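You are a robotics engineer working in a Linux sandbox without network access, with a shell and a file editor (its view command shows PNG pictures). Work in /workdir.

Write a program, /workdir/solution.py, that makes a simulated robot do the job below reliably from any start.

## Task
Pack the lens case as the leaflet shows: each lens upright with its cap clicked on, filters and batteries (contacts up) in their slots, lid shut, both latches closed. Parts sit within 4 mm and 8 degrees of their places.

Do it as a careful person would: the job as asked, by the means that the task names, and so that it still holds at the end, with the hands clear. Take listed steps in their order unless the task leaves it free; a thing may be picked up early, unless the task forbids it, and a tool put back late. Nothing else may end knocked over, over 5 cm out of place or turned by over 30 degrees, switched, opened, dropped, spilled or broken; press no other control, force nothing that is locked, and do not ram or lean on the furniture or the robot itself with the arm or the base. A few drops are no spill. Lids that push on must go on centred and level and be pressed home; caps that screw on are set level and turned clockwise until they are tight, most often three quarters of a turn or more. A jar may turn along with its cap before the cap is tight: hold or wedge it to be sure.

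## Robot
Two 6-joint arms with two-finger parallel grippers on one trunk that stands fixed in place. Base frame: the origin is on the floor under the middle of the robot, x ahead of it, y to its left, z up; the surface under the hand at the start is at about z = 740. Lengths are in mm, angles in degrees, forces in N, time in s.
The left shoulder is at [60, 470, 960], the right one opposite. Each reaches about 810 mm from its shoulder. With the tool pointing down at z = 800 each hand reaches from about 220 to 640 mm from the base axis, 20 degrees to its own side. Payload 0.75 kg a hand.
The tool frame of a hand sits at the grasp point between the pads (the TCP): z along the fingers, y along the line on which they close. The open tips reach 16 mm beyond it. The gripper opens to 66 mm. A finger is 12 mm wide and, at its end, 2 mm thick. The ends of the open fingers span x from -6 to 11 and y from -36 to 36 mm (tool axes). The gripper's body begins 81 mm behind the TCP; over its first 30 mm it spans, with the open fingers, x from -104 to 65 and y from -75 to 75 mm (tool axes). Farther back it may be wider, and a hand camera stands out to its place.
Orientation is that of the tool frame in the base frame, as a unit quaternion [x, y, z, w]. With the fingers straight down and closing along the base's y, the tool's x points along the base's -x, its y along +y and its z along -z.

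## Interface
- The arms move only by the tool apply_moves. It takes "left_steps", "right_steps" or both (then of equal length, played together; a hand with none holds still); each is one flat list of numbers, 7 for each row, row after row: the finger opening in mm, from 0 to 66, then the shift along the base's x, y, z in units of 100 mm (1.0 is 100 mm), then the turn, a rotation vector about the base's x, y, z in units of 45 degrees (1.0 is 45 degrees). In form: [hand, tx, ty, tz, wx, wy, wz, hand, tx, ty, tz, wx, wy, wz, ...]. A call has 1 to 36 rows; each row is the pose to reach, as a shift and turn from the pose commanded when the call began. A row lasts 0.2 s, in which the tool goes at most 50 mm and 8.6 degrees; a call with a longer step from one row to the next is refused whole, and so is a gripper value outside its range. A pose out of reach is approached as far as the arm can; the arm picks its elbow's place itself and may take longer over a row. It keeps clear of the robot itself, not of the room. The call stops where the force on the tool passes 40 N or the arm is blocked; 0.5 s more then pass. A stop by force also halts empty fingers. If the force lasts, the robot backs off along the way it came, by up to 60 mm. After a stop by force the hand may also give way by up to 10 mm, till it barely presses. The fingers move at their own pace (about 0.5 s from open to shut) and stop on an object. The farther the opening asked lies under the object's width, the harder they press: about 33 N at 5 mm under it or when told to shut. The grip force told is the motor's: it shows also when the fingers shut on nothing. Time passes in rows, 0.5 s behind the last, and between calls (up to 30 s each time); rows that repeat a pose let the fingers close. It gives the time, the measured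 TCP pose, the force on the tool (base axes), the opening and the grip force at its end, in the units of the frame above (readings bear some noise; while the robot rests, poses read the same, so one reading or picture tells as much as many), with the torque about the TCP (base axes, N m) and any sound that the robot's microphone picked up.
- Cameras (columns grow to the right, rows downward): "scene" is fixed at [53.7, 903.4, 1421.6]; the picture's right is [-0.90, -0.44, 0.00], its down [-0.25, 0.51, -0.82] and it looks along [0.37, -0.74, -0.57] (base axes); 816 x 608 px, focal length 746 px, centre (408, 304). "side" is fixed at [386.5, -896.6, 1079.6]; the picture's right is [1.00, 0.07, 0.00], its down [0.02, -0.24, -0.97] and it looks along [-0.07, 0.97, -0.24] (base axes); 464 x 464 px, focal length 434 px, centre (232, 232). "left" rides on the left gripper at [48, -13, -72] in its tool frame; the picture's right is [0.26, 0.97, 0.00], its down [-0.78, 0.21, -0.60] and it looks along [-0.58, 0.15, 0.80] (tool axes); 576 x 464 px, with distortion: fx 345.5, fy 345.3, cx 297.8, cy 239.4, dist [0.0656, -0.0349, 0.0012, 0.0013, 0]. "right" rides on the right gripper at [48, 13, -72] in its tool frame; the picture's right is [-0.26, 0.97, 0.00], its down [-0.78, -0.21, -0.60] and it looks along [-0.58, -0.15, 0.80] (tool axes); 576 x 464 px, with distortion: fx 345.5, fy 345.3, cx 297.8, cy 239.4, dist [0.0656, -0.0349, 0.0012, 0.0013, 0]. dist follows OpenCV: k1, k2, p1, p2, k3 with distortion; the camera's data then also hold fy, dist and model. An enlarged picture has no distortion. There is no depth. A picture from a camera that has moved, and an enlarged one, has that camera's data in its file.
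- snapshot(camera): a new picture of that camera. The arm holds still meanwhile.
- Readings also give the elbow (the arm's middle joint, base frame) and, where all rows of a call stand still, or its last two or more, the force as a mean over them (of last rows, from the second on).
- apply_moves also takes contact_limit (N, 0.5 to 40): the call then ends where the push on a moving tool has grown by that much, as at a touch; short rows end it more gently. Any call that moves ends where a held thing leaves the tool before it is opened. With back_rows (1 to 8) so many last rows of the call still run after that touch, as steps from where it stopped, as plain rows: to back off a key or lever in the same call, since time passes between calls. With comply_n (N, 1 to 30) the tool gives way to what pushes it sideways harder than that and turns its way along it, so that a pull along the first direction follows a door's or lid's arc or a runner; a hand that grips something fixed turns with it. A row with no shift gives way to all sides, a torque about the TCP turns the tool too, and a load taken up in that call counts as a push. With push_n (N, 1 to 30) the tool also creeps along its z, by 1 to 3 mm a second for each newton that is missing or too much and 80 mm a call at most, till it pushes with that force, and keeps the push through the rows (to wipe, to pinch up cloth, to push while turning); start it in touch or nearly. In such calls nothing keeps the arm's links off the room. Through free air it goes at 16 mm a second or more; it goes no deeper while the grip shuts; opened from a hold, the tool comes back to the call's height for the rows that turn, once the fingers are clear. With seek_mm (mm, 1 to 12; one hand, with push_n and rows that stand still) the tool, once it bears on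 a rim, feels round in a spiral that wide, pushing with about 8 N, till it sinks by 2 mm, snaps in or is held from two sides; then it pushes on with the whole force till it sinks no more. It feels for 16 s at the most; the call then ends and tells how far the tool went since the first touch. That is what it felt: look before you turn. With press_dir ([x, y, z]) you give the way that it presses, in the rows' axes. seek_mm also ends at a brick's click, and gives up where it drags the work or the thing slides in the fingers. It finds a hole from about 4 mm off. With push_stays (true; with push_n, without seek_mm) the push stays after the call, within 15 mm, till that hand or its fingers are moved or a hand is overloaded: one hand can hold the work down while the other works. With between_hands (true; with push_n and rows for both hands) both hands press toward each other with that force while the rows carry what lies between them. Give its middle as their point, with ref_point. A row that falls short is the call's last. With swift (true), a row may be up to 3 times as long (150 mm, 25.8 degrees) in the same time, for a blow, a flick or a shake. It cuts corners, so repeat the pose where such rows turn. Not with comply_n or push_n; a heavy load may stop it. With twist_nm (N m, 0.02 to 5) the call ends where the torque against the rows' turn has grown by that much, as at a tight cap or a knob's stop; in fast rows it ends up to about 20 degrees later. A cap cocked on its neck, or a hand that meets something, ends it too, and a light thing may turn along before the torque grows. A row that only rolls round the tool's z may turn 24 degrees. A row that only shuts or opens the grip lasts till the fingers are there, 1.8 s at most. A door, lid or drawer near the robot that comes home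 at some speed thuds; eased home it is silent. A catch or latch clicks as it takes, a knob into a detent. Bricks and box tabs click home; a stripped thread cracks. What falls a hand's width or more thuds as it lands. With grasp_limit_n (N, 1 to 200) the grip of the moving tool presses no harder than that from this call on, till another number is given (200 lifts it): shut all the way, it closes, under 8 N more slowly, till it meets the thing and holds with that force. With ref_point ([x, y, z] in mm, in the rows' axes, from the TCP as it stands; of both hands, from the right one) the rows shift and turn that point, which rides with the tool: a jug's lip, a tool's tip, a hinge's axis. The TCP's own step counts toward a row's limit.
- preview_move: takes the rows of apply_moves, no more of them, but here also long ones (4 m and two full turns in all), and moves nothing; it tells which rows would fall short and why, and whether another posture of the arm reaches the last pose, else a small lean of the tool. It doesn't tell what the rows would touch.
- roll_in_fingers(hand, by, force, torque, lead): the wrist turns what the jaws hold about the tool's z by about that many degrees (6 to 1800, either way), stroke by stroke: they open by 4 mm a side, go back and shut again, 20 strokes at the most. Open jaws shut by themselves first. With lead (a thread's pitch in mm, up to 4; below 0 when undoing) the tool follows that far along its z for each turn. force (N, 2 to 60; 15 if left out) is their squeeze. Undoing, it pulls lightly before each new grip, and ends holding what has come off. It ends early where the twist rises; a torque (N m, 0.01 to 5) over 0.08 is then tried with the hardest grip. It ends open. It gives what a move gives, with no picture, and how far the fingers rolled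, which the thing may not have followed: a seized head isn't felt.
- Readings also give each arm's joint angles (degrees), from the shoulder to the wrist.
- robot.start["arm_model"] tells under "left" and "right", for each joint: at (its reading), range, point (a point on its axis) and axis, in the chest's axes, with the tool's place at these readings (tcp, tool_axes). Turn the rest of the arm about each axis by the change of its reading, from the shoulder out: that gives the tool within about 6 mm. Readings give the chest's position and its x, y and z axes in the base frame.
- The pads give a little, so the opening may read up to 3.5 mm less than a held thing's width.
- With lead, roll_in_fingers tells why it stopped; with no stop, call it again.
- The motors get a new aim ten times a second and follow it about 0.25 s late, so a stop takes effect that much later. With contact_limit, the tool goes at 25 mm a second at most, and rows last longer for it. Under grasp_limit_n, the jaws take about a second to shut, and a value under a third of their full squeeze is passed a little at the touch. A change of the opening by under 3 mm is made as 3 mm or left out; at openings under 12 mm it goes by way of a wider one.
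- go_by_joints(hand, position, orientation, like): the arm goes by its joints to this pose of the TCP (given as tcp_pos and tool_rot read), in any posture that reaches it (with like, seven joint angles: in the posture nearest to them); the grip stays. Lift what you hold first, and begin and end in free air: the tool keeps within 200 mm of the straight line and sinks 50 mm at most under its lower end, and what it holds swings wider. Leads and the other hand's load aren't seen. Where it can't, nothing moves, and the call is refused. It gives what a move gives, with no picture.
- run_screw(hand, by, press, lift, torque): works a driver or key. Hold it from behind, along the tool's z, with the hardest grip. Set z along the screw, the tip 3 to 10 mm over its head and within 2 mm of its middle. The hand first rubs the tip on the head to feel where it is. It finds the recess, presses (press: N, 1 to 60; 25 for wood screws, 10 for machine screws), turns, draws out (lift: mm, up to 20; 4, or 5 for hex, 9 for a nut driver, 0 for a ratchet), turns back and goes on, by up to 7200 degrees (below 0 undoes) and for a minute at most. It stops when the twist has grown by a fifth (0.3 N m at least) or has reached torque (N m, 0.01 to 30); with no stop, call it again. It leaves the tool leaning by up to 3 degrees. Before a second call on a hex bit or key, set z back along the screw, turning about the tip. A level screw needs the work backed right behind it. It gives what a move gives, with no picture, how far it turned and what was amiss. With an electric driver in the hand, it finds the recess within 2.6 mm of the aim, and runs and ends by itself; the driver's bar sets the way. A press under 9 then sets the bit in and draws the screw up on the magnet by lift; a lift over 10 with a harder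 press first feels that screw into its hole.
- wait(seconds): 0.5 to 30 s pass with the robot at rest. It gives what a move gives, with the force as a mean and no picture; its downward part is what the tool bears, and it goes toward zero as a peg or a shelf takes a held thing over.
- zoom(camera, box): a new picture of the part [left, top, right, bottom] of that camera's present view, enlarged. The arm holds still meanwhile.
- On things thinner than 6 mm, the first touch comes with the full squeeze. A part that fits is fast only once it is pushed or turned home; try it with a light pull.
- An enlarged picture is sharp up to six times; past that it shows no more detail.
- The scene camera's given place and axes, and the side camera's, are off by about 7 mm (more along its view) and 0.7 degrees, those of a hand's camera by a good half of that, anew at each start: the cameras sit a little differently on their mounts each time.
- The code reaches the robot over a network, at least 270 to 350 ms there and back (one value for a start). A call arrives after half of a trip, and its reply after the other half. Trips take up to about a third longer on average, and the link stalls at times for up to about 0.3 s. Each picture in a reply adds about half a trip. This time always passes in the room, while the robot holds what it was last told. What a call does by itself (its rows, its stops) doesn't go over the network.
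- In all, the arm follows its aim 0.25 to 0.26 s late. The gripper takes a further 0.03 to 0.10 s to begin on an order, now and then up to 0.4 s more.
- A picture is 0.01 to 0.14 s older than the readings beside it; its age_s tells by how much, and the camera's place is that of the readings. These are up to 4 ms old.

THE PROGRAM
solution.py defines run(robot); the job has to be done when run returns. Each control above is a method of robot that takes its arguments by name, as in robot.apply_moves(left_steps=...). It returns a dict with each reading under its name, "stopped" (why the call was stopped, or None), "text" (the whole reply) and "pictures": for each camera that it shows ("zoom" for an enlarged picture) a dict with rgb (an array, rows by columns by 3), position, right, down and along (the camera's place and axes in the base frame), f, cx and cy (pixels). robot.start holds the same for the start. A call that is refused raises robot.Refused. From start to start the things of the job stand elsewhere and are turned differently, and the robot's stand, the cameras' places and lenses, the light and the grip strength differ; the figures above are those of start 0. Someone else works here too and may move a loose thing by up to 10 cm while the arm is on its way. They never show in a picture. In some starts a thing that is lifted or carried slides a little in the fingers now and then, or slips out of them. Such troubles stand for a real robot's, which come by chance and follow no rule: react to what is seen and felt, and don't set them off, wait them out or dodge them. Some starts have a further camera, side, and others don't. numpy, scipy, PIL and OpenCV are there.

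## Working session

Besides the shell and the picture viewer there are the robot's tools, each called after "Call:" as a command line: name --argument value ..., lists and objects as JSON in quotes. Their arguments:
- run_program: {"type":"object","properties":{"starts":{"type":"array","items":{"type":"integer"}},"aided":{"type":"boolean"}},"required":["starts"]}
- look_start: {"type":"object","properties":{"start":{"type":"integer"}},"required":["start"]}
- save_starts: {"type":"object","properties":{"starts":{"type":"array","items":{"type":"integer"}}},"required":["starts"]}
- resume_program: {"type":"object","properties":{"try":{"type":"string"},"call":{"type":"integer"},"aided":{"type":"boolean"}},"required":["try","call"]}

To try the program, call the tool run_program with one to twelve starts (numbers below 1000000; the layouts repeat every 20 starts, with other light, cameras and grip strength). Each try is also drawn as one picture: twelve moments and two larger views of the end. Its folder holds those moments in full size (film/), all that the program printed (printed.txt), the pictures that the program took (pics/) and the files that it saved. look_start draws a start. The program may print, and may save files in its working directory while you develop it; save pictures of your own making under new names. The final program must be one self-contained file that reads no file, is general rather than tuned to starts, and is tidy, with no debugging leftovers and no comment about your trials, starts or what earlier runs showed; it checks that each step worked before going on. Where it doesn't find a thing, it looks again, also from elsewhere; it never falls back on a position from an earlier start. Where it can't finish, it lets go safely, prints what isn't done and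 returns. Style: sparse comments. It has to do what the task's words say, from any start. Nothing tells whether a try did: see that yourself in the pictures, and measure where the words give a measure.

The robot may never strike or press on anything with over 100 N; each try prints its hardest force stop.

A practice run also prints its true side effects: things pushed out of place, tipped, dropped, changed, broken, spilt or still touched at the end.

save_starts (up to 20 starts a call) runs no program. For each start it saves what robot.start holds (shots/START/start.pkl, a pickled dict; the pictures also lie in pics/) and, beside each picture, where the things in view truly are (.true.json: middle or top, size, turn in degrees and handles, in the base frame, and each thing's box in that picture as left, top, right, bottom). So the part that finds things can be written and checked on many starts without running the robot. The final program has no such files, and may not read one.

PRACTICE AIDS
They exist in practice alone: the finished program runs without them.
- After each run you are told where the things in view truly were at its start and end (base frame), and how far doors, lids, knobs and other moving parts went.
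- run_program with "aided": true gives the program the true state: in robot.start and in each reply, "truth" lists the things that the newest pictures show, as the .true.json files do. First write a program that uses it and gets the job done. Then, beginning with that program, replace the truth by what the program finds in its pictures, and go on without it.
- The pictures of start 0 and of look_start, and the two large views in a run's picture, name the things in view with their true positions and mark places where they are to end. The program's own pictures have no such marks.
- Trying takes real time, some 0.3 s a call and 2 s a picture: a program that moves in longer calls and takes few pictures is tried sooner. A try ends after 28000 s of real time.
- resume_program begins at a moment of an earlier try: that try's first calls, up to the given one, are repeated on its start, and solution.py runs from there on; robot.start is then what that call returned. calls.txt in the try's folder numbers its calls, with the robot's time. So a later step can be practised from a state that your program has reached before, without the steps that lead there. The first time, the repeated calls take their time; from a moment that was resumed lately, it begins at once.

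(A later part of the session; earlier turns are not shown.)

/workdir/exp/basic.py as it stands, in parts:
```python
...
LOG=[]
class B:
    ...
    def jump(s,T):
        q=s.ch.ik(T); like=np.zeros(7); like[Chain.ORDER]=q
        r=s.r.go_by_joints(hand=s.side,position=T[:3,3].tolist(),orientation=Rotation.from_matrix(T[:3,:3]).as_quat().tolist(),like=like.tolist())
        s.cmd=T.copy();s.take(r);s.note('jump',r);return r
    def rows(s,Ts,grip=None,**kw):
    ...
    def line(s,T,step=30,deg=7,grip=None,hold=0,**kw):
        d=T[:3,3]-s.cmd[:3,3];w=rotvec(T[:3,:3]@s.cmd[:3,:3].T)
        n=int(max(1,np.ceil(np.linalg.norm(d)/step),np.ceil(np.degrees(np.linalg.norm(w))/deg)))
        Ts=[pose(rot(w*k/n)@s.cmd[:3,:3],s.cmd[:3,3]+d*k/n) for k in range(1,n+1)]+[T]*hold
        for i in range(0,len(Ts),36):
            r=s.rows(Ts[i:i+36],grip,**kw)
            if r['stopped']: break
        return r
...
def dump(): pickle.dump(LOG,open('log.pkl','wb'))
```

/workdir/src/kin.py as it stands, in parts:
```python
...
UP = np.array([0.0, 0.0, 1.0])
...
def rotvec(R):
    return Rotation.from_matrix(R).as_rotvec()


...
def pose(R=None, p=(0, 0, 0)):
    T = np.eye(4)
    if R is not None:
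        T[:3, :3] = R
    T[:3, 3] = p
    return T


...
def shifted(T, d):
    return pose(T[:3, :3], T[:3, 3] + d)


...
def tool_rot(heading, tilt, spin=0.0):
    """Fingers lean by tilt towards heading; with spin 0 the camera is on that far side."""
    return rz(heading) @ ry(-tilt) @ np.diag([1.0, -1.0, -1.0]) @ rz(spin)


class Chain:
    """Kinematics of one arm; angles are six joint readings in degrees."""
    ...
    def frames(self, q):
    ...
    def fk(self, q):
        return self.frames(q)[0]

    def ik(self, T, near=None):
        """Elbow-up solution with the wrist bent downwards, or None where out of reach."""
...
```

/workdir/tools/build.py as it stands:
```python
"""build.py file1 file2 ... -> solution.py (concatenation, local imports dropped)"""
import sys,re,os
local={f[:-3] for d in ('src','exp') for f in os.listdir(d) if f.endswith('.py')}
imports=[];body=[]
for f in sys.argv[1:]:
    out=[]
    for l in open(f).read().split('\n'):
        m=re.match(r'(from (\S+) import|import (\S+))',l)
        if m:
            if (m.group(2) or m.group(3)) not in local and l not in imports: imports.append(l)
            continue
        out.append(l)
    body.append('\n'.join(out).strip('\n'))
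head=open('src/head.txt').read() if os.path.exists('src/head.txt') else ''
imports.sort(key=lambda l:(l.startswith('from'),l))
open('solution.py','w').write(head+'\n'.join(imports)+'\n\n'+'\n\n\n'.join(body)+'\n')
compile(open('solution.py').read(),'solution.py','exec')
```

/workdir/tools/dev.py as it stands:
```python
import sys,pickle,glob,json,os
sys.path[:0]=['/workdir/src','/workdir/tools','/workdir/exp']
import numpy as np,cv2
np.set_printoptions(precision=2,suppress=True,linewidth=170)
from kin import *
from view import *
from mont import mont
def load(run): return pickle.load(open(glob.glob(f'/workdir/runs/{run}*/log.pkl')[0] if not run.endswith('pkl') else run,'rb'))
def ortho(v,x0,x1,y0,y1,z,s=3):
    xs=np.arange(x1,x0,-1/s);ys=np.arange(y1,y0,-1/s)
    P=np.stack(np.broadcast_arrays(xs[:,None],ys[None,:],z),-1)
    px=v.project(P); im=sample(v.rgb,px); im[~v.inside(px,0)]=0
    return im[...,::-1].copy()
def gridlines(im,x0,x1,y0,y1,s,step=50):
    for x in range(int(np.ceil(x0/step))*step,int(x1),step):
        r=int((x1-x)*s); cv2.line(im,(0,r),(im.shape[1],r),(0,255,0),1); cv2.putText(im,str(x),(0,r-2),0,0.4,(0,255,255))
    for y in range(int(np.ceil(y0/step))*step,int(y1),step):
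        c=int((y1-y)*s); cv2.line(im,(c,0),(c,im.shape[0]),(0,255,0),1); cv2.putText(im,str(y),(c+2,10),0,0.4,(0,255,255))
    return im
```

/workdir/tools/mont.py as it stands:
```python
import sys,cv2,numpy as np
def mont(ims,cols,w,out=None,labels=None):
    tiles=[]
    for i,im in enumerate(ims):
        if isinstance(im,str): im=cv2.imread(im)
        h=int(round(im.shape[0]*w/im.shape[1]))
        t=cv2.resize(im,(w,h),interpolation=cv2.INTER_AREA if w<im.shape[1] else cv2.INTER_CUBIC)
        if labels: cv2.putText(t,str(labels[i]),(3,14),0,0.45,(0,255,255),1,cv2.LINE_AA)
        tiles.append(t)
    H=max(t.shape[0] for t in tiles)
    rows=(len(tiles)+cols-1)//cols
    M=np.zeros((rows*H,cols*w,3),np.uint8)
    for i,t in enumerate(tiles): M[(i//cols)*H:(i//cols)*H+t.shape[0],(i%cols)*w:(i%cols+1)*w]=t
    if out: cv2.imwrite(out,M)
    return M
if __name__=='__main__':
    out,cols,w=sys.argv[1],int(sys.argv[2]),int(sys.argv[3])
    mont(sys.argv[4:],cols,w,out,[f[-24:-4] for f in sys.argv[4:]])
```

```bash
cd /workdir; cat > tmp/creep.py <<'E'
exec(open('tools/dev.py').read())
for run,s in (('005_start0',0),):
    L=load(run);st=pickle.load(open(f'shots/{s}/start.pkl','rb'))
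    for side in ('left',):
        ch=Chain(st['arm_model'][side],np.array(st['chest position']));pq=None
        for e in [e for e in L if e['side']==side and e['kind']!='pic'][6:]:
            qc=ch.ik(e['cmd'],e['q'])
            if pq is not None: print(e['kind'][0],e.get('n',0),'%.1f'%e['t'],'dcmd',(qc-pc).round(2),'err',(e['q']-qc).round(2),'F',e['F'].round(0))
            pq=e['q'];pc=qc
E
python3 tmp/creep.py; cat runs/005_start0/calls.txt | head -20
```

```text
m 8 30.4 dcmd [  9.35  31.94 -26.74   9.84 -10.24 -22.5 ] err [-0.22  0.01  1.88 -0.24 -0.29  0.45] F [-3.  5.  0.]
m 1 31.4 dcmd [ 0.01  0.72 -0.57  0.54 -0.23 -0.12] err [-0.23  0.29  1.45 -0.28 -0.16  0.17] F [-4.  6.  0.]
w 0 33.7 dcmd [0. 0. 0. 0. 0. 0.] err [-0.23  0.39  1.35 -0.28 -0.16  0.17] F [-4.  6.  0.]
w 0 35.5 dcmd [0. 0. 0. 0. 0. 0.] err [-0.23  0.39  1.35 -0.28 -0.16  0.17] F [-4.  6.  1.]
m 1 37.1 dcmd [ 0.65 -1.08  0.77 -1.96  0.99  0.28] err [-0.38  1.47  0.58  0.18 -0.45 -0.11] F [ 4. -5. -2.]
m 1 38.1 dcmd [-1.    1.52 -0.99  1.28 -1.86 -0.54] err [ 0.22  0.15  1.46 -0.5  -0.29  0.33] F [-4.  5.  0.]
m 1 39.0 dcmd [ 0.1  -1.53  1.19 -0.12  1.08  1.16] err [ 0.11  1.79  0.18 -0.17 -0.07 -0.02] F [ 4. -5. -1.]
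m 1 40.0 dcmd [ 1.16  1.28 -0.24 -0.41 -1.    1.11] err [-0.35  0.51  0.41  0.23  0.23 -0.53] F [-1.  1.  2.]
m 1 41.0 dcmd [-0.89 -2.44  0.33  1.5   1.36 -0.21] err [ 0.44  1.95  0.28 -0.37 -0.13 -0.12] F [ 4. -6. -3.]
m 1 42.0 dcmd [-0.4   1.58 -0.56 -1.36 -0.17 -1.1 ] err [0.34 0.36 0.84 0.09 0.14 0.58] F [-4.  5. -0.]
m 1 43.1 dcmd [ 0.55 -1.01  1.42  0.55 -0.14  0.45] err [-0.21  1.47  0.02 -0.27  0.28  0.03] F [ 4. -4. -0.]
m 1 44.1 dcmd [-0.89  2.24 -0.63  0.83 -0.96  0.2 ] err [ 0.18  0.33  0.64  0.    0.04 -0.16] F [-2.  2.  2.]
m 1 45.4 dcmd [ 0.46 -1.95 -0.16 -0.43  1.38 -1.25] err [-0.28  1.68  0.81  0.13  0.06  0.09] F [ 2. -2. -3.]
w 0 47.7 dcmd [0. 0. 0. 0. 0. 0.] err [-0.28  1.68  0.81 -0.07  0.06  0.09] F [ 3. -3. -3.]
w 0 49.5 dcmd [0. 0. 0. 0. 0. 0.] err [-0.18  1.68  0.81 -0.07  0.06  0.09] F [ 2. -3. -3.]
m 1 51.0 dcmd [-0.2  -1.3   0.01  0.23  0.55 -0.83] err [ 0.03  1.88  0.69 -0.1  -0.3   0.22] F [ 2. -4. -3.]
m 1 52.0 dcmd [-0.12  2.53  0.64  0.73 -2.06  0.8 ] err [ 0.14  0.35  0.16 -0.43  0.26  0.02] F [-0. -1.  3.]
m 1 53.0 dcmd [ 0.89 -0.68 -1.08 -1.96  1.26  0.74] err [-0.14  1.13  1.03  0.03  0.    0.07] F [-2.  4. -3.]
m 1 54.0 dcmd [ 0.34  1.67  0.5  -0.19  0.6  -1.82] err [-0.28  0.47  0.43  0.13 -0.1   0.4 ] F [-2.  4.  2.]
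m 1 55.0 dcmd [ 0.01 -3.29  0.66 -0.24 -1.18  0.42] err [-0.09  2.06  0.27 -0.13 -0.02 -0.02] F [ 5. -7. -1.]
m 1 56.0 dcmd [-0.51  1.23 -1.47  0.41  0.09  0.61] err [ 0.42  0.72  1.24 -0.05 -0.01 -0.03] F [-3.  5. -1.]
m 1 57.0 dcmd [-0.94  1.05 -0.31  1.27  0.75 -0.15] err [ 0.36  0.48  1.05 -0.31  0.05  0.42] F [-5.  6.  1.]
m 1 58.0 dcmd [ 1.52 -0.    1.72 -1.15 -0.33 -0.94] err [-0.26  0.58 -0.07  0.24  0.08  0.16] F [ 1. -1.  3.]
m 1 59.0 dcmd [-0.34 -0.94 -1.63 -0.04 -0.42  1.64] err [ 0.18  1.52  0.97  0.27  0.3  -0.88] F [-1.  2. -3.]
w 0 61.3 dcmd [0. 0. 0. 0. 0. 0.] err [ 0.08  1.42  0.87 -0.03  0.3  -0.28] F [ 1. -1. -2.]
w 0 63.1 dcmd [0. 0. 0. 0. 0. 0.] err [ 0.08  1.42  0.87 -0.03  0.2  -0.18] F [ 1. -1. -2.]
m 1 64.6 dcmd [-0.   -1.07 -0.11  0.27  0.79 -0.6 ] err [ 0.08  1.79  0.87 -0.2   0.01  0.42] F [ 2. -3. -2.]
m 1 65.6 dcmd [-0.22  2.84  1.4  -0.17 -0.65 -0.35] err [ 0.    0.35  0.47  0.07 -0.44  0.17] F [ 0. -1.  2.]
m 1 66.6 dcmd [-0.49 -1.83 -1.25  0.18 -0.07  0.65] err [ 0.19  1.68  1.62 -0.02 -0.37 -0.18] F [ 1. -2. -3.]
m 1 67.6 dcmd [1.26 1.57 1.51 1.   0.52 1.55] err [ 0.03  0.31  0.21 -0.22 -0.08 -0.23] F [ 2. -1.  2.]
m 1 68.6 dcmd [-0.56 -1.1  -2.86 -0.81 -1.15 -3.14] err [0.3  1.51 1.07 0.2  0.37 0.51] F [-2.  2. -2.]
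m 3 70.0 dcmd [-0.37  0.45  1.36  0.36  0.89  0.91] err [ 0.37  1.05  0.2  -0.26 -0.22 -0.19] F [ 2. -3.  1.]
m 3 71.4 dcmd [ 0.93 -0.85 -0.49  0.72 -1.16  1.5 ] err [-0.05  1.9   0.8  -0.18 -0.06  0.01] F [ 3. -4. -2.]
m 3 72.8 dcmd [-1.55 -0.04 -0.25 -0.02  0.8   0.96] err [ 0.3   1.54  0.95 -0.06 -0.36 -0.05] F [ 4. -5. -2.]
m 3 74.2 dcmd [ 0.72  0.74  1.11 -1.25  0.2  -1.19] err [-0.03  0.8   0.74 -0.41 -0.26  1.04] F [ 2. -3.  0.]
w 0 76.5 dcmd [0. 0. 0. 0. 0. 0.] err [-0.03  0.8   0.74 -0.41 -0.26  1.04] F [ 2. -2.  0.]
w 0 78.3 dcmd [0. 0. 0. 0. 0. 0.] err [ 0.07  0.8   0.84 -0.41 -0.26  1.04] F [ 1. -1.  0.]
m 3 80.1 dcmd [-0.7   1.64  1.   -0.19  0.55 -1.18] err [ 0.47 -0.04  0.84 -0.02 -0.01  0.72] F [ 0. -1.  2.]
m 3 81.5 dcmd [ 0.36 -1.94 -2.97  0.4   0.99 -0.38] err [0.11 1.69 1.01 0.28 0.1  0.  ] F [-0.  1. -3.]
m 3 82.9 dcmd [ 0.44 -0.11  1.47  0.51 -1.99  0.54] err [ 0.08  1.7   0.14 -0.12  0.49 -0.04] F [ 5. -7. -1.]
m 3 84.3 dcmd [ 0.8  -0.86  1.86 -0.17  1.5   0.84] err [-0.02  1.56  0.38 -0.06  0.19  0.12] F [ 4. -6. -2.]
m 3 85.7 dcmd [-1.27  1.99 -3.29 -0.48 -1.3  -0.61] err [0.25 0.37 0.97 0.02 0.39 0.44] F [-4.  6.  0.]
m 3 87.1 dcmd [-0.02 -1.49  1.99  0.02  0.73  0.26] err [ 0.17  1.85 -0.02  0.3  -0.04 -0.22] F [ 4. -7. -1.]
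m 3 88.5 dcmd [ 1.02  1.37  0.31 -0.5   0.5  -1.16] err [-0.25  0.48  0.27  0.1  -0.34  0.44] F [ 1. -1.  2.]
m 3 90.0 dcmd [-1.57  0.92 -0.25  1.46 -0.76  1.44] err [ 0.02  0.86  0.42  0.34  0.32 -0.6 ] F [-5.  6.  1.]
m 1 91.1 dcmd [ 0.    0.33  0.27 -0.17 -0.57  0.26] err [ 0.02  0.73  0.15  0.21  0.19 -0.26] F [-1.  3.  1.]
m 1 92.1 dcmd [ 0.    0.34  0.26 -0.18 -0.56  0.26] err [ 0.02  0.69 -0.11 -0.01  0.05 -0.12] F [ 1. -1.  2.]
m 1 93.1 dcmd [ 0.    0.34  0.25 -0.18 -0.56  0.26] err [ 0.02  0.65 -0.16 -0.03  0.11 -0.09] F [ 1. -1.  2.]
m 1 94.1 dcmd [ 0.    0.35  0.24 -0.18 -0.55  0.27] err [ 0.02  0.6  -0.09 -0.05  0.26 -0.05] F [ 1. -1.  2.]
m 1 95.1 dcmd [ 0.    0.36  0.23 -0.19 -0.55  0.27] err [ 0.02  0.54  0.08 -0.06  0.01  0.07] F [ 2. -2.  2.]
m 1 96.1 dcmd [ 0.    0.36  0.21 -0.19 -0.54  0.27] err [ 0.02  0.47  0.07 -0.06  0.16 -0.  ] F [ 1. -1.  3.]
m 1 97.1 dcmd [ 0.    0.37  0.2  -0.2  -0.54  0.28] err [ 0.02  0.5   0.06 -0.07  0.1   0.02] F [ 1. -1.  2.]
m 1 98.1 dcmd [ 0.    0.38  0.19 -0.2  -0.54  0.28] err [ 0.02  0.33  0.17 -0.07  0.23  0.04] F [ 1. -1.  3.]
m 9 100.7 dcmd [ -8.5  -36.62  24.74  -9.17  14.56  19.9 ] err [ 0.03  1.55  0.03  0.2  -0.53 -0.15] F [ 4. -5.  0.]
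1 2.4 s go_by_joints
2 3.8 s apply_moves
3 4.1 s snapshot
4 5.8 s apply_moves
5 6.1 s snapshot
6 7.9 s apply_moves
7 8.2 s snapshot
8 9.9 s apply_moves
9 10.3 s snapshot
10 12.1 s apply_moves
11 12.3 s snapshot
12 15.0 s go_by_joints
13 16.4 s apply_moves
14 16.7 s snapshot
15 18.3 s apply_moves
16 18.6 s snapshot
17 20.4 s apply_moves
18 20.7 s snapshot
19 22.4 s apply_moves
20 22.7 s snapshot
```

```bash
cd /workdir; cat > exp/e3.py <<'E'
from basic import *
SAG=np.array([0,.137,.175,1.0,.4,0]);DB=np.array([.23,.74,.53,.18,.13,.33])
def sag(ch,q):
    T,ax,pt=ch.frames(q);w=pt[3];el=pt[2];sh=pt[0]
    ms=[(.8,(sh+el)/2,2),(.85,(el+w)/2,3),(.95,w+70*T[:3,2]-10*T[:3,0],6)]
    return SAG*np.array([sum(m*9.81*ax[j]@np.cross((p-pt[j])/1000,-UP) for m,p,n in ms if j<n) for j in range(6)])
def fine(a):
    q=a.q.copy()
    T,ax,pt=a.ch.frames(q)
    J=np.radians(np.cross(ax,T[:3,3]-pt)).T
    A=np.vstack([J/0.04,ax.T/0.04,np.eye(6)/0.03])
    b=np.concatenate([(a.T[:3,3]-T[:3,3])/0.04,np.degrees(rotvec(a.T[:3,:3]@T[:3,:3].T))/0.04,np.zeros(6)])
    return q+np.linalg.lstsq(A,b,rcond=None)[0]
def run(robot):
    a=B(robot,'left');ch=a.ch
    def P(x,y,z,h,t,s=0): return pose(tool_rot(h,t,s),(x,y,z))
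    rng=np.random.default_rng(1)
    try:
        a.jump(P(400,100,960,-20,25))
        for strat in 'ABCD':
            for trial in range(7):
                T=P(400+rng.uniform(-30,30),rng.uniform(-50,120),890,rng.uniform(-30,0),28)
                qd=ch.ik(T)
                a.line(shifted(ch.fk(qd-sag(ch,qd)),(0,0,30)))
                qa=fine(a)
                qc=qd-sag(ch,qd)+DB*np.sign(qd-qa)*0.7
                a.line(ch.fk(qc),step=12,hold=1)
                out=[]
                for it in range(6):
                    q=fine(a);e=qd-q
                    LOG[-1].update(strat=strat,it=it,qd=qd,qf=q,qc=qc.copy(),mid=qd-sag(ch,qd))
                    out.append(np.linalg.norm(a.T[:3,3]-T[:3,3]))
                    if it==5: break
                    if strat=='A':
                        qc=qc+e;a.rows([ch.fk(qc)]*2)
                    elif strat=='B':
                        s=np.sign(e);lead=qc-q+sag(ch,q)
                        qc=np.where(abs(e)>0.04,qd-sag(ch,qd)+s*np.maximum(s*lead,0.6*DB),qc);a.rows([ch.fk(qc)]*2)
                    elif strat=='C':
                        qc=(qd-sag(ch,qd)) if it==0 else qc+e
                        seq=[k*DB*1.0 for k in (1.6,1.6,-1.4,-1.4,1.2,1.2,-1.05,-1.05,.9,.9,-.75,-.75,.6,.6,-.4,-.4,0,0)]
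                        a.rows([ch.fk(qc+d) for d in seq])
                    elif strat=='D':
                        J=np.radians(np.cross(ch.frames(q)[1],a.T[:3,3]-ch.frames(q)[2])).T
                        qc=qc+e*np.array([1,1,1,1,1,1]);a.rows([ch.fk(qc)]*8)
                print(strat,np.round(out,1))
    finally: dump()
E
python3 tools/build.py src/kin.py exp/basic.py exp/e3.py
```

```text
(no output)
```

Call:
run_program --starts '[0]'

```text
start 0: the program ran to its end; ended at 418 s after 197 calls; force stops 0; side effects: none; picture: runs/006_start0/film.png
truly, at the start (base frame, mm): wide lens middle [431.0, 207.0, 776.0], turned 0.0 degrees; normal lens middle [518.0, 407.0, 779.0], turned 146.0 degrees; portrait lens middle [525.0, 245.0, 782.0], turned -90.0 degrees; long lens middle [284.0, 255.0, 785.0], turned -52.0 degrees; amber filter middle [330.0, -245.0, 778.0], turned -90.0 degrees; daylight filter middle [330.0, -295.0, 778.0], turned -90.0 degrees; dense filter middle [330.0, -195.0, 778.0], turned -90.0 degrees; camera battery middle [379.0, 277.0, 779.0], turned 100.0 degrees; camera battery middle [393.0, 346.0, 779.0], turned 111.0 degrees; wide lens cap middle [341.0, -344.0, 756.0], turned 3.0 degrees; normal lens cap middle [580.0, -304.0, 753.0], turned -13.0 degrees; portrait lens cap middle [477.0, -200.0, 756.0], turned -156.0 degrees; long lens cap middle [430.0, -300.0, 756.0], turned -90.0 degrees; left case latch middle [287.0, 105.0, 780.0], turned to 75.0 degrees (shut 0.0, open 75.0); lens case lid middle [552.0, 20.0, 882.0], turned to 100.0 degrees (shut 0.0, open 100.0); lens case middle [399.0, 20.0, 773.0], turned -90.0 degrees
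truly, at the end (base frame, mm): wide lens middle [431.0, 207.0, 776.0], turned 0.0 degrees; normal lens middle [518.0, 407.0, 779.0], turned 146.0 degrees; portrait lens middle [525.0, 245.0, 782.0], turned -90.0 degrees; long lens middle [284.0, 255.0, 785.0], turned -52.0 degrees; amber filter middle [330.0, -245.0, 778.0], turned -90.0 degrees; daylight filter middle [330.0, -295.0, 778.0], turned -90.0 degrees; dense filter middle [330.0, -195.0, 778.0], turned -90.0 degrees; camera battery middle [379.0, 277.0, 779.0], turned 100.0 degrees; camera battery middle [393.0, 346.0, 779.0], turned 111.0 degrees; wide lens cap middle [341.0, -344.0, 756.0], turned 3.0 degrees; normal lens cap middle [580.0, -304.0, 753.0], turned -13.0 degrees; portrait lens cap middle [477.0, -200.0, 756.0], turned -156.0 degrees; long lens cap middle [430.0, -300.0, 756.0], turned -90.0 degrees; lens case middle [399.0, 20.0, 773.0], turned -90.0 degrees; left case latch middle [287.0, 105.0, 780.0], turned to 75.0 degrees (shut 0.0, open 75.0); work board middle [425.0, 20.0, 752.0], turned -90.0 degrees
truly, parts that move: left case latch turns from 0 (shut) to 75 (open) degrees: 75 at the start, 75 to 75 on the way, 75 at the end; lens case lid turns from 0 (shut) to 100 (open) degrees: 100 at the start, 100 to 100 on the way, 100 at the end; right case latch turns from 0 (shut) to 75 (open) degrees: 75 at the start, 75 to 75 on the way, 75 at the end
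A [2.7 1.2 4.9 3.9 3.7 3.1]
A [3.9 1.4 1.8 3.  2.1 3. ]
A [2.8 1.4 1.4 3.2 2.4 1.4]
A [1.6 2.6 1.5 2.3 1.7 1.4]
A [1.7 1.9 1.6 1.3 2.6 2.3]
A [2.3 3.2 3.1 3.  1.7 2.1]
A [3.5 2.9 5.5 3.7 2.7 2.6]
B [2.9 1.9 2.5 1.3 1.5 2.1]
B [1.7 2.6 0.8 1.9 2.2 2.6]
B [2.7 7.1 4.7 4.1 4.7 4.6]
B [3.7 0.7 3.8 2.2 1.5 0.9]
B [1.5 2.1 0.2 1.2 1.  1.9]
B [1.1 5.3 3.4 1.2 0.6 1.1]
B [2.9 2.4 2.5 1.1 0.6 1.9]
C [4.5 0.7 3.  2.5 2.  4.2]
C [2.7 0.6 2.  2.7 2.3 2.5]
C [0.2 1.5 2.1 4.8 5.1 1.5]
C [2.8 0.7 1.4 4.5 3.8 3.3]
C [3.1 3.6 1.9 1.7 2.9 3.1]
C [1.6 2.4 1.4 2.6 2.5 2.1]
C [2.9 5.2 6.6 2.7 4.1 4.3]
D [2.  5.6 4.1 3.6 3.  2.5]
D [2.  5.7 2.7 1.5 1.3 1.9]
D [5.5 1.2 4.9 5.1 1.8 0.8]
D [2.5 4.7 2.1 1.7 1.7 1.7]
D [3.  1.1 3.5 4.4 1.9 1. ]
D [1.7 6.6 1.  1.9 1.2 1.2]
D [2.4 3.2 3.7 2.3 2.9 2.1]
```

```bash
cd /workdir; cat > tmp/e3.py <<'E'
exec(open('tools/dev.py').read())
L=[e for e in load('006') if 'strat' in e]
for s in 'ACD':
  n=0
  for e in L:
    if e['strat']!=s: continue
    if e['it']==0:
        n+=1;print()
        if n>2: break
    print(s,e['it'],'cmd-mid',(e['qc']-e['mid']).round(2),'q-qd',(e['qf']-e['qd']).round(2),'q-cmd',(e['qf']-e['qc']).round(2),e['F'].round(0))
E
python3 tmp/e3.py
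```

```text
A 0 cmd-mid [ 0.16  0.52  0.37 -0.13 -0.09  0.23] q-qd [-0.13 -0.19 -0.15  0.08  0.08 -0.05] q-cmd [-0.29  0.24  0.12  0.28  0.24 -0.28] [ 1. -1.  3.]
A 1 cmd-mid [ 0.29  0.71  0.52 -0.2  -0.17  0.28] q-qd [ 0.    0.04  0.23 -0.03 -0.45  0.34] q-cmd [-0.29  0.28  0.35  0.25 -0.22  0.05] [ 1. -1.  2.]
A 2 cmd-mid [ 0.29  0.67  0.29 -0.17  0.29 -0.05] q-qd [ 0.14  0.25  0.28 -0.3   0.36  0.36] q-cmd [-0.15  0.52  0.63 -0.05  0.14  0.41] [-3.  2.  0.]
A 3 cmd-mid [ 0.15  0.43  0.01  0.13 -0.08 -0.41] q-qd [ 0.15  0.27  0.24 -0.24 -0.01  0.35] q-cmd [ 0.    0.79  0.86 -0.28  0.13  0.76] [-2.  2.  1.]
A 4 cmd-mid [-0.    0.16 -0.23  0.37 -0.06 -0.76] q-qd [ 0.14  0.28  0.17 -0.01 -0.11 -0.23] q-cmd [ 0.14  1.07  1.04 -0.29  0.02  0.53] [-2.  2. -2.]
A 5 cmd-mid [-0.14 -0.12 -0.4   0.37  0.05 -0.53] q-qd [ 0.07  0.28  0.11  0.19 -0.22 -0.33] q-cmd [ 0.21  1.36  1.14 -0.1  -0.2   0.2 ] [ 0. -1. -3.]

A 0 cmd-mid [ 0.16  0.52  0.37 -0.13 -0.09  0.23] q-qd [-0.11 -0.3  -0.05  0.08 -0.23 -0.  ] q-cmd [-0.27  0.42  0.28  0.35 -0.08 -0.23] [ 2. -0.  2.]
A 1 cmd-mid [ 0.27  0.82  0.42 -0.21  0.13  0.23] q-qd [-0.01  0.02  0.26 -0.24 -0.33  0.28] q-cmd [-0.28  0.45  0.55  0.11 -0.41  0.05] [-1.  1.  1.]
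A 2 cmd-mid [ 0.28  0.8   0.16  0.03  0.47 -0.05] q-qd [-0.    0.04  0.28 -0.19 -0.21  0.28] q-cmd [-0.28  0.48  0.82 -0.08 -0.62  0.33] [ 1. -1.  1.]
A 3 cmd-mid [ 0.28  0.76 -0.12  0.22  0.67 -0.33] q-qd [ 0.02  0.08  0.27 -0.11  0.14  0.19] q-cmd [-0.27  0.56  1.09 -0.2  -0.48  0.52] [-2.  4. -1.]
A 4 cmd-mid [ 0.27  0.68 -0.39  0.33  0.54 -0.52] q-qd [ 0.04  0.04 -0.22  0.11  0.95 -0.22] q-cmd [-0.23  0.6   0.87 -0.09  0.47  0.3 ] [-5.  8. -0.]
A 5 cmd-mid [ 0.23  0.64 -0.17  0.23 -0.41 -0.3 ] q-qd [ 0.01  0.05 -0.23  0.41 -0.45 -0.51] q-cmd [-0.22  0.65  0.64  0.33  0.02 -0.22] [-0.  0.  1.]


C 0 cmd-mid [ 0.16  0.52  0.37 -0.13 -0.09  0.23] q-qd [-0.15 -0.29 -0.13 -0.19 -0.02 -0.04] q-cmd [-0.31  0.46  0.2   0.12  0.11 -0.27] [ 0. -1.  3.]
C 1 cmd-mid [0. 0. 0. 0. 0. 0.] q-qd [ 0.02 -0.35  0.64 -0.14 -0.52  0.32] q-cmd [ 0.02  0.91  1.35  0.04 -0.48  0.32] [ 0. -1. -1.]
C 2 cmd-mid [-0.02  0.35 -0.64  0.14  0.52 -0.32] q-qd [-0.1   0.27 -0.92  0.    0.7  -0.57] q-cmd [-0.08  1.18  0.43  0.05  0.21 -0.25] [-3.  5. -1.]
C 3 cmd-mid [ 0.08  0.09  0.27  0.13 -0.18  0.25] q-qd [ 0.04 -0.05  0.54  0.02 -0.61  0.37] q-cmd [-0.04  1.13  0.97  0.07 -0.4   0.12] [ 4. -7.  0.]
C 4 cmd-mid [ 0.04  0.14 -0.26  0.11  0.43 -0.12] q-qd [-0.01 -0.22  0.63 -0.2  -0.25  0.35] q-cmd [-0.05  0.91  1.6  -0.13 -0.65  0.47] [ 2. -4. -1.]
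C 5 cmd-mid [ 0.05  0.36 -0.89  0.31  0.68 -0.47] q-qd [ 0.25  0.06 -0.68  0.22  0.53 -0.05] q-cmd [ 0.2   0.97  0.91  0.09 -0.11  0.43] [ 1. -1.  1.]

C 0 cmd-mid [ 0.16  0.52  0.37 -0.13 -0.09  0.23] q-qd [-0.05 -0.35  0.35 -0.58 -0.51  0.45] q-cmd [-0.21  0.29  0.66 -0.29 -0.38  0.22] [ 1. -0.  3.]
C 1 cmd-mid [0. 0. 0. 0. 0. 0.] q-qd [ 0.06 -0.04  0.12 -0.13 -0.23  0.31] q-cmd [ 0.06  1.11  0.8   0.03 -0.2   0.31] [ 0. -2. -0.]
C 2 cmd-mid [-0.06  0.04 -0.12  0.13  0.23 -0.31] q-qd [-0.17 -0.05 -0.06 -0.05 -0.12 -0.32] q-cmd [-0.11  1.06  0.74 -0.02 -0.32 -0.01] [ 0. -1. -1.]
C 3 cmd-mid [ 0.11  0.09 -0.06  0.19  0.36  0.01] q-qd [-0.11 -0.13  0.34  0.12  0.16  0.05] q-cmd [-0.22  0.93  1.08  0.1  -0.17  0.04] [-1.  1. -2.]
C 4 cmd-mid [ 0.22  0.22 -0.4   0.07  0.2  -0.04] q-qd [ 0.26  0.07  0.1  -0.18  0.16  0.07] q-cmd [ 0.04  1.    1.18 -0.09 -0.    0.11] [-1.  3. -1.]
C 5 cmd-mid [-0.04  0.15 -0.5   0.25  0.04 -0.11] q-qd [-0.17  0.09 -0.33  0.14 -0.24  0.  ] q-cmd [-0.13  1.09  0.85  0.05 -0.24  0.11] [-1.  2. -1.]


D 0 cmd-mid [-0.16  0.52  0.37 -0.13 -0.09  0.23] q-qd [-0.11 -0.32  0.32 -0.16 -0.6   0.12] q-cmd [ 0.05  0.18  0.6   0.06 -0.45 -0.11] [ 0. -2.  4.]
D 1 cmd-mid [-0.05  0.84  0.05  0.04  0.51  0.11] q-qd [-0.13  0.32  0.36 -0.09  0.    0.16] q-cmd [-0.07  0.5   0.96 -0.03 -0.45  0.06] [-3.  4.  1.]
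D 2 cmd-mid [ 0.07  0.52 -0.31  0.13  0.51 -0.06] q-qd [-0.12  0.34  0.05 -0.09  0.22  0.18] q-cmd [-0.2   0.84  1.01 -0.12 -0.23  0.23] [-2.  3. -0.]
D 3 cmd-mid [ 0.2   0.18 -0.35  0.22  0.29 -0.23] q-qd [-0.12  0.31  0.04 -0.12  0.19  0.17] q-cmd [-0.31  1.14  1.04 -0.23 -0.04  0.4 ] [-0.  1. -2.]
D 4 cmd-mid [ 0.31 -0.12 -0.39  0.33  0.1  -0.4 ] q-qd [ 0.19  0.31 -0.01 -0.13 -0.12  0.14] q-cmd [-0.13  1.45  1.04 -0.36 -0.17  0.54] [ 1. -1. -2.]
D 5 cmd-mid [ 0.13 -0.43 -0.38  0.46  0.23 -0.54] q-qd [ 0.16  0.19 -0.02  0.21  0.01 -0.33] q-cmd [ 0.03  1.64  1.01 -0.15 -0.16  0.21] [ 1. -2. -4.]

D 0 cmd-mid [ 0.16  0.52  0.37 -0.13 -0.09  0.23] q-qd [-0.08 -0.47  0.6  -0.44 -0.88  0.48] q-cmd [-0.24  0.1   0.89 -0.15 -0.75  0.25] [1. 0. 2.]
D 1 cmd-mid [ 0.24  0.98 -0.23  0.31  0.78 -0.25] q-qd [-0.08  0.17  0.37  0.18  0.44  0.32] q-cmd [-0.32  0.28  1.26  0.03 -0.32  0.56] [-4.  6.  0.]
D 2 cmd-mid [ 0.32  0.81 -0.6   0.13  0.35 -0.56] q-qd [-0.03  0.23  0.07  0.13  0.   -0.38] q-cmd [-0.35  0.51  1.33  0.16 -0.32  0.18] [-3.  5. -0.]
D 3 cmd-mid [ 0.35  0.58 -0.67  0.    0.35 -0.18] q-qd [ 0.07  0.22 -0.06 -0.19 -0.08 -0.38] q-cmd [-0.28  0.73  1.28 -0.03 -0.39 -0.19] [-1.  3.  0.]
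D 4 cmd-mid [ 0.28  0.36 -0.62  0.19  0.42  0.19] q-qd [ 0.11  0.19 -0.08 -0.2   0.27  0.14] q-cmd [-0.17  0.92  1.2  -0.22 -0.12 -0.06] [-1.  3. -1.]
D 5 cmd-mid [ 0.17  0.17 -0.54  0.39  0.15  0.06] q-qd [ 0.12  0.19 -0.13 -0.2  -0.25  0.38] q-cmd [-0.05  1.11  1.07 -0.42 -0.37  0.32] [ 1. -0. -0.]
```

```bash
cd /workdir; python3 - <<'E'
s=open('exp/e3.py').read()
head=s[:s.index('def run(')]
open('exp/e4.py','w').write(head+'''def run(robot):
    a=B(robot,'left');ch=a.ch
    def P(x,y,z,h,t,s=0): return pose(tool_rot(h,t,s),(x,y,z))
    rng=np.random.default_rng(1)
    prof={'a':[.67,.33,0,0],'b':list((1-np.arange(1,11)/10)**2.2)+[0],'c':list(1-np.arange(1,25)/24),'d':[0,0,0]}
    try:
        a.jump(P(400,100,960,-20,25))
        for pi,T in enumerate((P(430,60,890,-10,28),P(360,-60,890,-10,28))):
            qd=ch.ik(T);a.line(T)
            for off in ('z','j'):
                dq=ch.ik(shifted(T,(0,0,25)))-qd
                if off=='j': dq=np.array([1.5,-2.5,-2.5,3,3,3.])
                for k,p in prof.items():
                    E=[];D=[]
                    for it in range(8):
                        qc=qd if it<4 else ch.ik(shifted(T,rng.uniform(-2,2,3)))
                        a.rows([ch.fk(qc+dq*f) for f in [.5,1,1,1]+p])
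                        q=fine(a);LOG[-1].update(strat=k,it=it,off=off,qf=q,qc=qc.copy())
                        E.append(q-qc);D.append(a.T[:3,3]-a.cmd[:3,3])
                    E=np.array(E);D=np.array(D)
                    print(pi,off,k,'mean',E.mean(0).round(2),'sd',E[:4].std(0).round(2),E.std(0).round(2),'mm',D[:4].std(0).round(1),D.std(0).round(1))
    finally: dump()
''')
E
python3 tools/build.py src/kin.py exp/basic.py exp/e4.py
```

```text
(no output)
```

Call:
run_program --starts '[0]' --aided true

```text
start 0: the program ran to its end; ended at 482 s after 131 calls; force stops 0; side effects: none; picture: runs/007_start0/film.png
truly, at the start (base frame, mm): wide lens middle [431.0, 207.0, 776.0], turned 0.0 degrees; normal lens middle [518.0, 407.0, 779.0], turned 146.0 degrees; portrait lens middle [525.0, 245.0, 782.0], turned -90.0 degrees; long lens middle [284.0, 255.0, 785.0], turned -52.0 degrees; amber filter middle [330.0, -245.0, 778.0], turned -90.0 degrees; daylight filter middle [330.0, -295.0, 778.0], turned -90.0 degrees; dense filter middle [330.0, -195.0, 778.0], turned -90.0 degrees; camera battery middle [379.0, 277.0, 779.0], turned 100.0 degrees; camera battery middle [393.0, 346.0, 779.0], turned 111.0 degrees; wide lens cap middle [341.0, -344.0, 756.0], turned 3.0 degrees; normal lens cap middle [580.0, -304.0, 753.0], turned -13.0 degrees; portrait lens cap middle [477.0, -200.0, 756.0], turned -156.0 degrees; long lens cap middle [430.0, -300.0, 756.0], turned -90.0 degrees; left case latch middle [287.0, 105.0, 780.0], turned to 75.0 degrees (shut 0.0, open 75.0); lens case lid middle [552.0, 20.0, 882.0], turned to 100.0 degrees (shut 0.0, open 100.0); lens case middle [399.0, 20.0, 773.0], turned -90.0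 degrees
truly, at the end (base frame, mm): wide lens middle [431.0, 207.0, 776.0], turned 0.0 degrees; normal lens middle [518.0, 407.0, 779.0], turned 146.0 degrees; portrait lens middle [525.0, 245.0, 782.0], turned -90.0 degrees; long lens middle [284.0, 255.0, 785.0], turned -52.0 degrees; amber filter middle [330.0, -245.0, 778.0], turned -90.0 degrees; daylight filter middle [330.0, -295.0, 778.0], turned -90.0 degrees; dense filter middle [330.0, -195.0, 778.0], turned -90.0 degrees; camera battery middle [379.0, 277.0, 779.0], turned 100.0 degrees; camera battery middle [393.0, 346.0, 779.0], turned 111.0 degrees; wide lens cap middle [341.0, -344.0, 756.0], turned 3.0 degrees; normal lens cap middle [580.0, -304.0, 753.0], turned -13.0 degrees; portrait lens cap middle [477.0, -200.0, 756.0], turned -156.0 degrees; long lens cap middle [430.0, -300.0, 756.0], turned -90.0 degrees; right case latch middle [287.0, -65.0, 780.0], turned to 75.0 degrees (shut 0.0, open 75.0); lens case middle [399.0, 20.0, 773.0], turned -90.0 degrees; work board middle [425.0, 20.0, 752.0], turned -90.0 degrees
truly, parts that move: left case latch turns from 0 (shut) to 75 (open) degrees: 75 at the start, 75 to 75 on the way, 75 at the end; lens case lid turns from 0 (shut) to 100 (open) degrees: 100 at the start, 100 to 100 on the way, 100 at the end; right case latch turns from 0 (shut) to 75 (open) degrees: 75 at the start, 75 to 75 on the way, 75 at the end
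0 z a mean [-0.17  0.38  0.26  0.33  0.   -0.21] sd [0.06 0.12 0.3  0.09 0.19 0.15] [0.1  0.14 0.3  0.08 0.18 0.12] mm [0.3 1.1 0.9] [0.9 1.  0.9]
0 z b mean [-0.12  0.48  0.18  0.35  0.01 -0.26] sd [0.   0.03 0.14 0.06 0.11 0.08] [0.05 0.08 0.14 0.05 0.1  0.07] mm [0.2 0.3 0.6] [0.5 0.4 0.7]
0 z c mean [-0.04  0.43  0.18  0.37  0.03 -0.29] sd [0.01 0.1  0.22 0.08 0.11 0.11] [0.1  0.1  0.21 0.07 0.11 0.1 ] mm [0.4 0.6 0.4] [0.6 1.  0.6]
0 z d mean [ 0.03  0.35  0.17  0.37  0.16 -0.22] sd [0.02 0.14 0.24 0.07 0.14 0.09] [0.08 0.15 0.35 0.11 0.21 0.17] mm [0.6 0.5 0.7] [1.1 0.8 1.1]
0 j a mean [0.24 0.35 0.25 0.25 0.04 0.31] sd [0.06 0.11 0.33 0.12 0.33 0.14] [0.12 0.16 0.38 0.17 0.37 0.22] mm [0.1 1.  1. ] [0.5 1.  1. ]
0 j b mean [ 0.16  0.48  0.25  0.35 -0.02  0.09] sd [0.06 0.11 0.12 0.1  0.19 0.31] [0.07 0.08 0.1  0.13 0.14 0.25] mm [0.4 0.3 0.6] [0.6 0.3 0.5]
0 j c mean [ 0.18  0.43  0.34  0.27 -0.1   0.21] sd [0.06 0.2  0.32 0.26 0.24 0.05] [0.07 0.15 0.25 0.22 0.21 0.11] mm [0.5 1.4 1.7] [0.4 1.2 1.3]
0 j d mean [ 0.08  0.27  0.53  0.08 -0.22  0.48] sd [0.19 0.16 0.33 0.13 0.13 0.17] [0.21 0.17 0.46 0.17 0.32 0.24] mm [1.3 1.5 1.2] [1.2 1.9 1.3]
1 z a mean [-0.16  0.65  0.52  0.2  -0.22 -0.16] sd [0.01 0.12 0.45 0.05 0.3  0.11] [0.08 0.17 0.41 0.05 0.24 0.13] mm [0.3 0.7 1.4] [0.8 1.1 2.5]
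1 z b mean [-0.09  0.67  0.5   0.22 -0.08 -0.14] sd [0.03 0.02 0.15 0.04 0.14 0.06] [0.08 0.17 0.28 0.04 0.15 0.09] mm [0.3 0.3 0.8] [0.8 0.8 2.1]
1 z c mean [-0.04  0.71  0.25  0.22  0.05 -0.16] sd [0.01 0.02 0.18 0.04 0.08 0.07] [0.06 0.11 0.17 0.04 0.11 0.08] mm [0.2 0.5 0.9] [0.6 0.5 1.3]
1 z d mean [ 0.1   0.81  0.21  0.22  0.06 -0.19] sd [0.01 0.01 0.51 0.06 0.28 0.19] [0.09 0.13 0.43 0.05 0.23 0.14] mm [0.4 1.1 2.7] [0.7 1.2 2.1]
1 j a mean [ 0.19  0.47  0.48  0.29 -0.1   0.43] sd [0.06 0.1  0.28 0.07 0.22 0.08] [0.06 0.21 0.38 0.09 0.27 0.07] mm [0.6 0.6 1.3] [0.6 0.6 1.2]
1 j b mean [0.24 0.59 0.26 0.4  0.13 0.24] sd [0.02 0.16 0.23 0.08 0.2  0.16] [0.06 0.16 0.21 0.13 0.17 0.19] mm [0.4 0.3 0.4] [0.5 0.3 1.2]
1 j c mean [0.28 0.69 0.13 0.42 0.11 0.22] sd [0.03 0.13 0.12 0.04 0.05 0.1 ] [0.04 0.16 0.27 0.13 0.21 0.08] mm [0.5 0.4 1.1] [0.5 0.4 1.1]
1 j d mean [0.16 0.3  0.43 0.4  0.1  0.32] sd [0.11 0.35 0.52 0.14 0.28 0.14] [0.15 0.37 0.57 0.11 0.33 0.19] mm [1.1 0.9 1.1] [1.4 1.2 1.6]
```

```bash
cd /workdir
python3 - <<'E'
import json,pickle
for t in json.load(open('shots/0/pics/000_scene.true.json'))['things']: print({k:v for k,v in t.items() if k!='box'})
L=pickle.load(open('runs/007_start0/log.pkl','rb'))
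import collections
d=collections.defaultdict(list)
for e in L:
    if 'real' in e:d[e['n']].append(e['real'])
print({k:round(sum(v)/len(v),2) for k,v in d.items()})
E
```

```text
{'name': 'wide lens', 'centre': [431.0, 207.0, 776.0], 'size': [44.0, 44.0, 50.0], 'yaw': 0.0, 'tilt': 0, 'foot_top_z': [751.0, 801.0]}
{'name': 'normal lens', 'centre': [518.0, 407.0, 779.0], 'size': [49.0, 49.0, 56.0], 'yaw': 146.0, 'tilt': 0, 'foot_top_z': [751.0, 807.0]}
{'name': 'portrait lens', 'centre': [525.0, 245.0, 782.0], 'size': [54.0, 54.0, 62.0], 'yaw': -90.0, 'tilt': 0, 'foot_top_z': [751.0, 813.0]}
{'name': 'long lens', 'centre': [284.0, 255.0, 785.0], 'size': [59.0, 59.0, 68.0], 'yaw': -52.0, 'tilt': 0, 'foot_top_z': [751.0, 819.0]}
{'name': 'amber filter', 'centre': [330.0, -245.0, 778.0], 'size': [7.0, 50.0, 50.0], 'yaw': -90.0, 'tilt': 0, 'foot_top_z': [753.0, 803.0]}
{'name': 'daylight filter', 'centre': [330.0, -295.0, 778.0], 'size': [7.0, 50.0, 50.0], 'yaw': -90.0, 'tilt': 0, 'foot_top_z': [753.0, 803.0]}
{'name': 'dense filter', 'centre': [330.0, -195.0, 778.0], 'size': [7.0, 50.0, 50.0], 'yaw': -90.0, 'tilt': 0, 'foot_top_z': [753.0, 803.0]}
{'name': 'camera battery', 'centre': [379.0, 277.0, 779.0], 'size': [21.0, 38.0, 56.0], 'yaw': 100.0, 'tilt': 0, 'foot_top_z': [751.0, 807.0]}
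{'name': 'camera battery', 'centre': [393.0, 346.0, 779.0], 'size': [21.0, 38.0, 56.0], 'yaw': 111.0, 'tilt': 0, 'foot_top_z': [751.0, 807.0]}
{'name': 'wide lens cap', 'centre': [341.0, -344.0, 756.0], 'size': [44.0, 44.0, 11.0], 'yaw': 3.0, 'tilt': 0, 'foot_top_z': [751.0, 762.0]}
{'name': 'normal lens cap', 'centre': [580.0, -304.0, 753.0], 'size': [49.0, 49.0, 11.0], 'yaw': -13.0, 'tilt': 24, 'foot_top_z': [736.0, 770.0]}
{'name': 'portrait lens cap', 'centre': [477.0, -200.0, 756.0], 'size': [54.0, 54.0, 11.0], 'yaw': -156.0, 'tilt': 0, 'foot_top_z': [751.0, 762.0]}
{'name': 'long lens cap', 'centre': [430.0, -300.0, 756.0], 'size': [59.0, 59.0, 11.0], 'yaw': -90.0, 'tilt': 0, 'foot_top_z': [751.0, 762.0]}
{'name': 'left case latch', 'centre': [287.0, 105.0, 780.0], 'handles': [[270.0, 105.0, 784.0]], 'moves': 'turns', 'axis': [0.0, -1.0, 0.0], 'pivot': [307.0, 105.0, 774.0], 'now': 75.0, 'shut_open': [0.0, 75.0]}
{'name': 'lens case lid', 'centre': [552.0, 20.0, 882.0], 'handles': [[535.0, 20.0, 978.0]], 'moves': 'turns', 'axis': [0.0, 1.0, 0.0], 'pivot': [497.0, 20.0, 796.0], 'now': 100.0, 'shut_open': [0.0, 100.0]}
{'name': 'lens case', 'centre': [399.0, 20.0, 773.0], 'size': [290.0, 192.0, 45.0], 'yaw': -90.0, 'tilt': 0, 'foot_top_z': [751.0, 796.0]}
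{3: 1.0, 8: 1.65, 15: 2.42, 28: 4.05, 7: 1.47, 5: 1.03}
```

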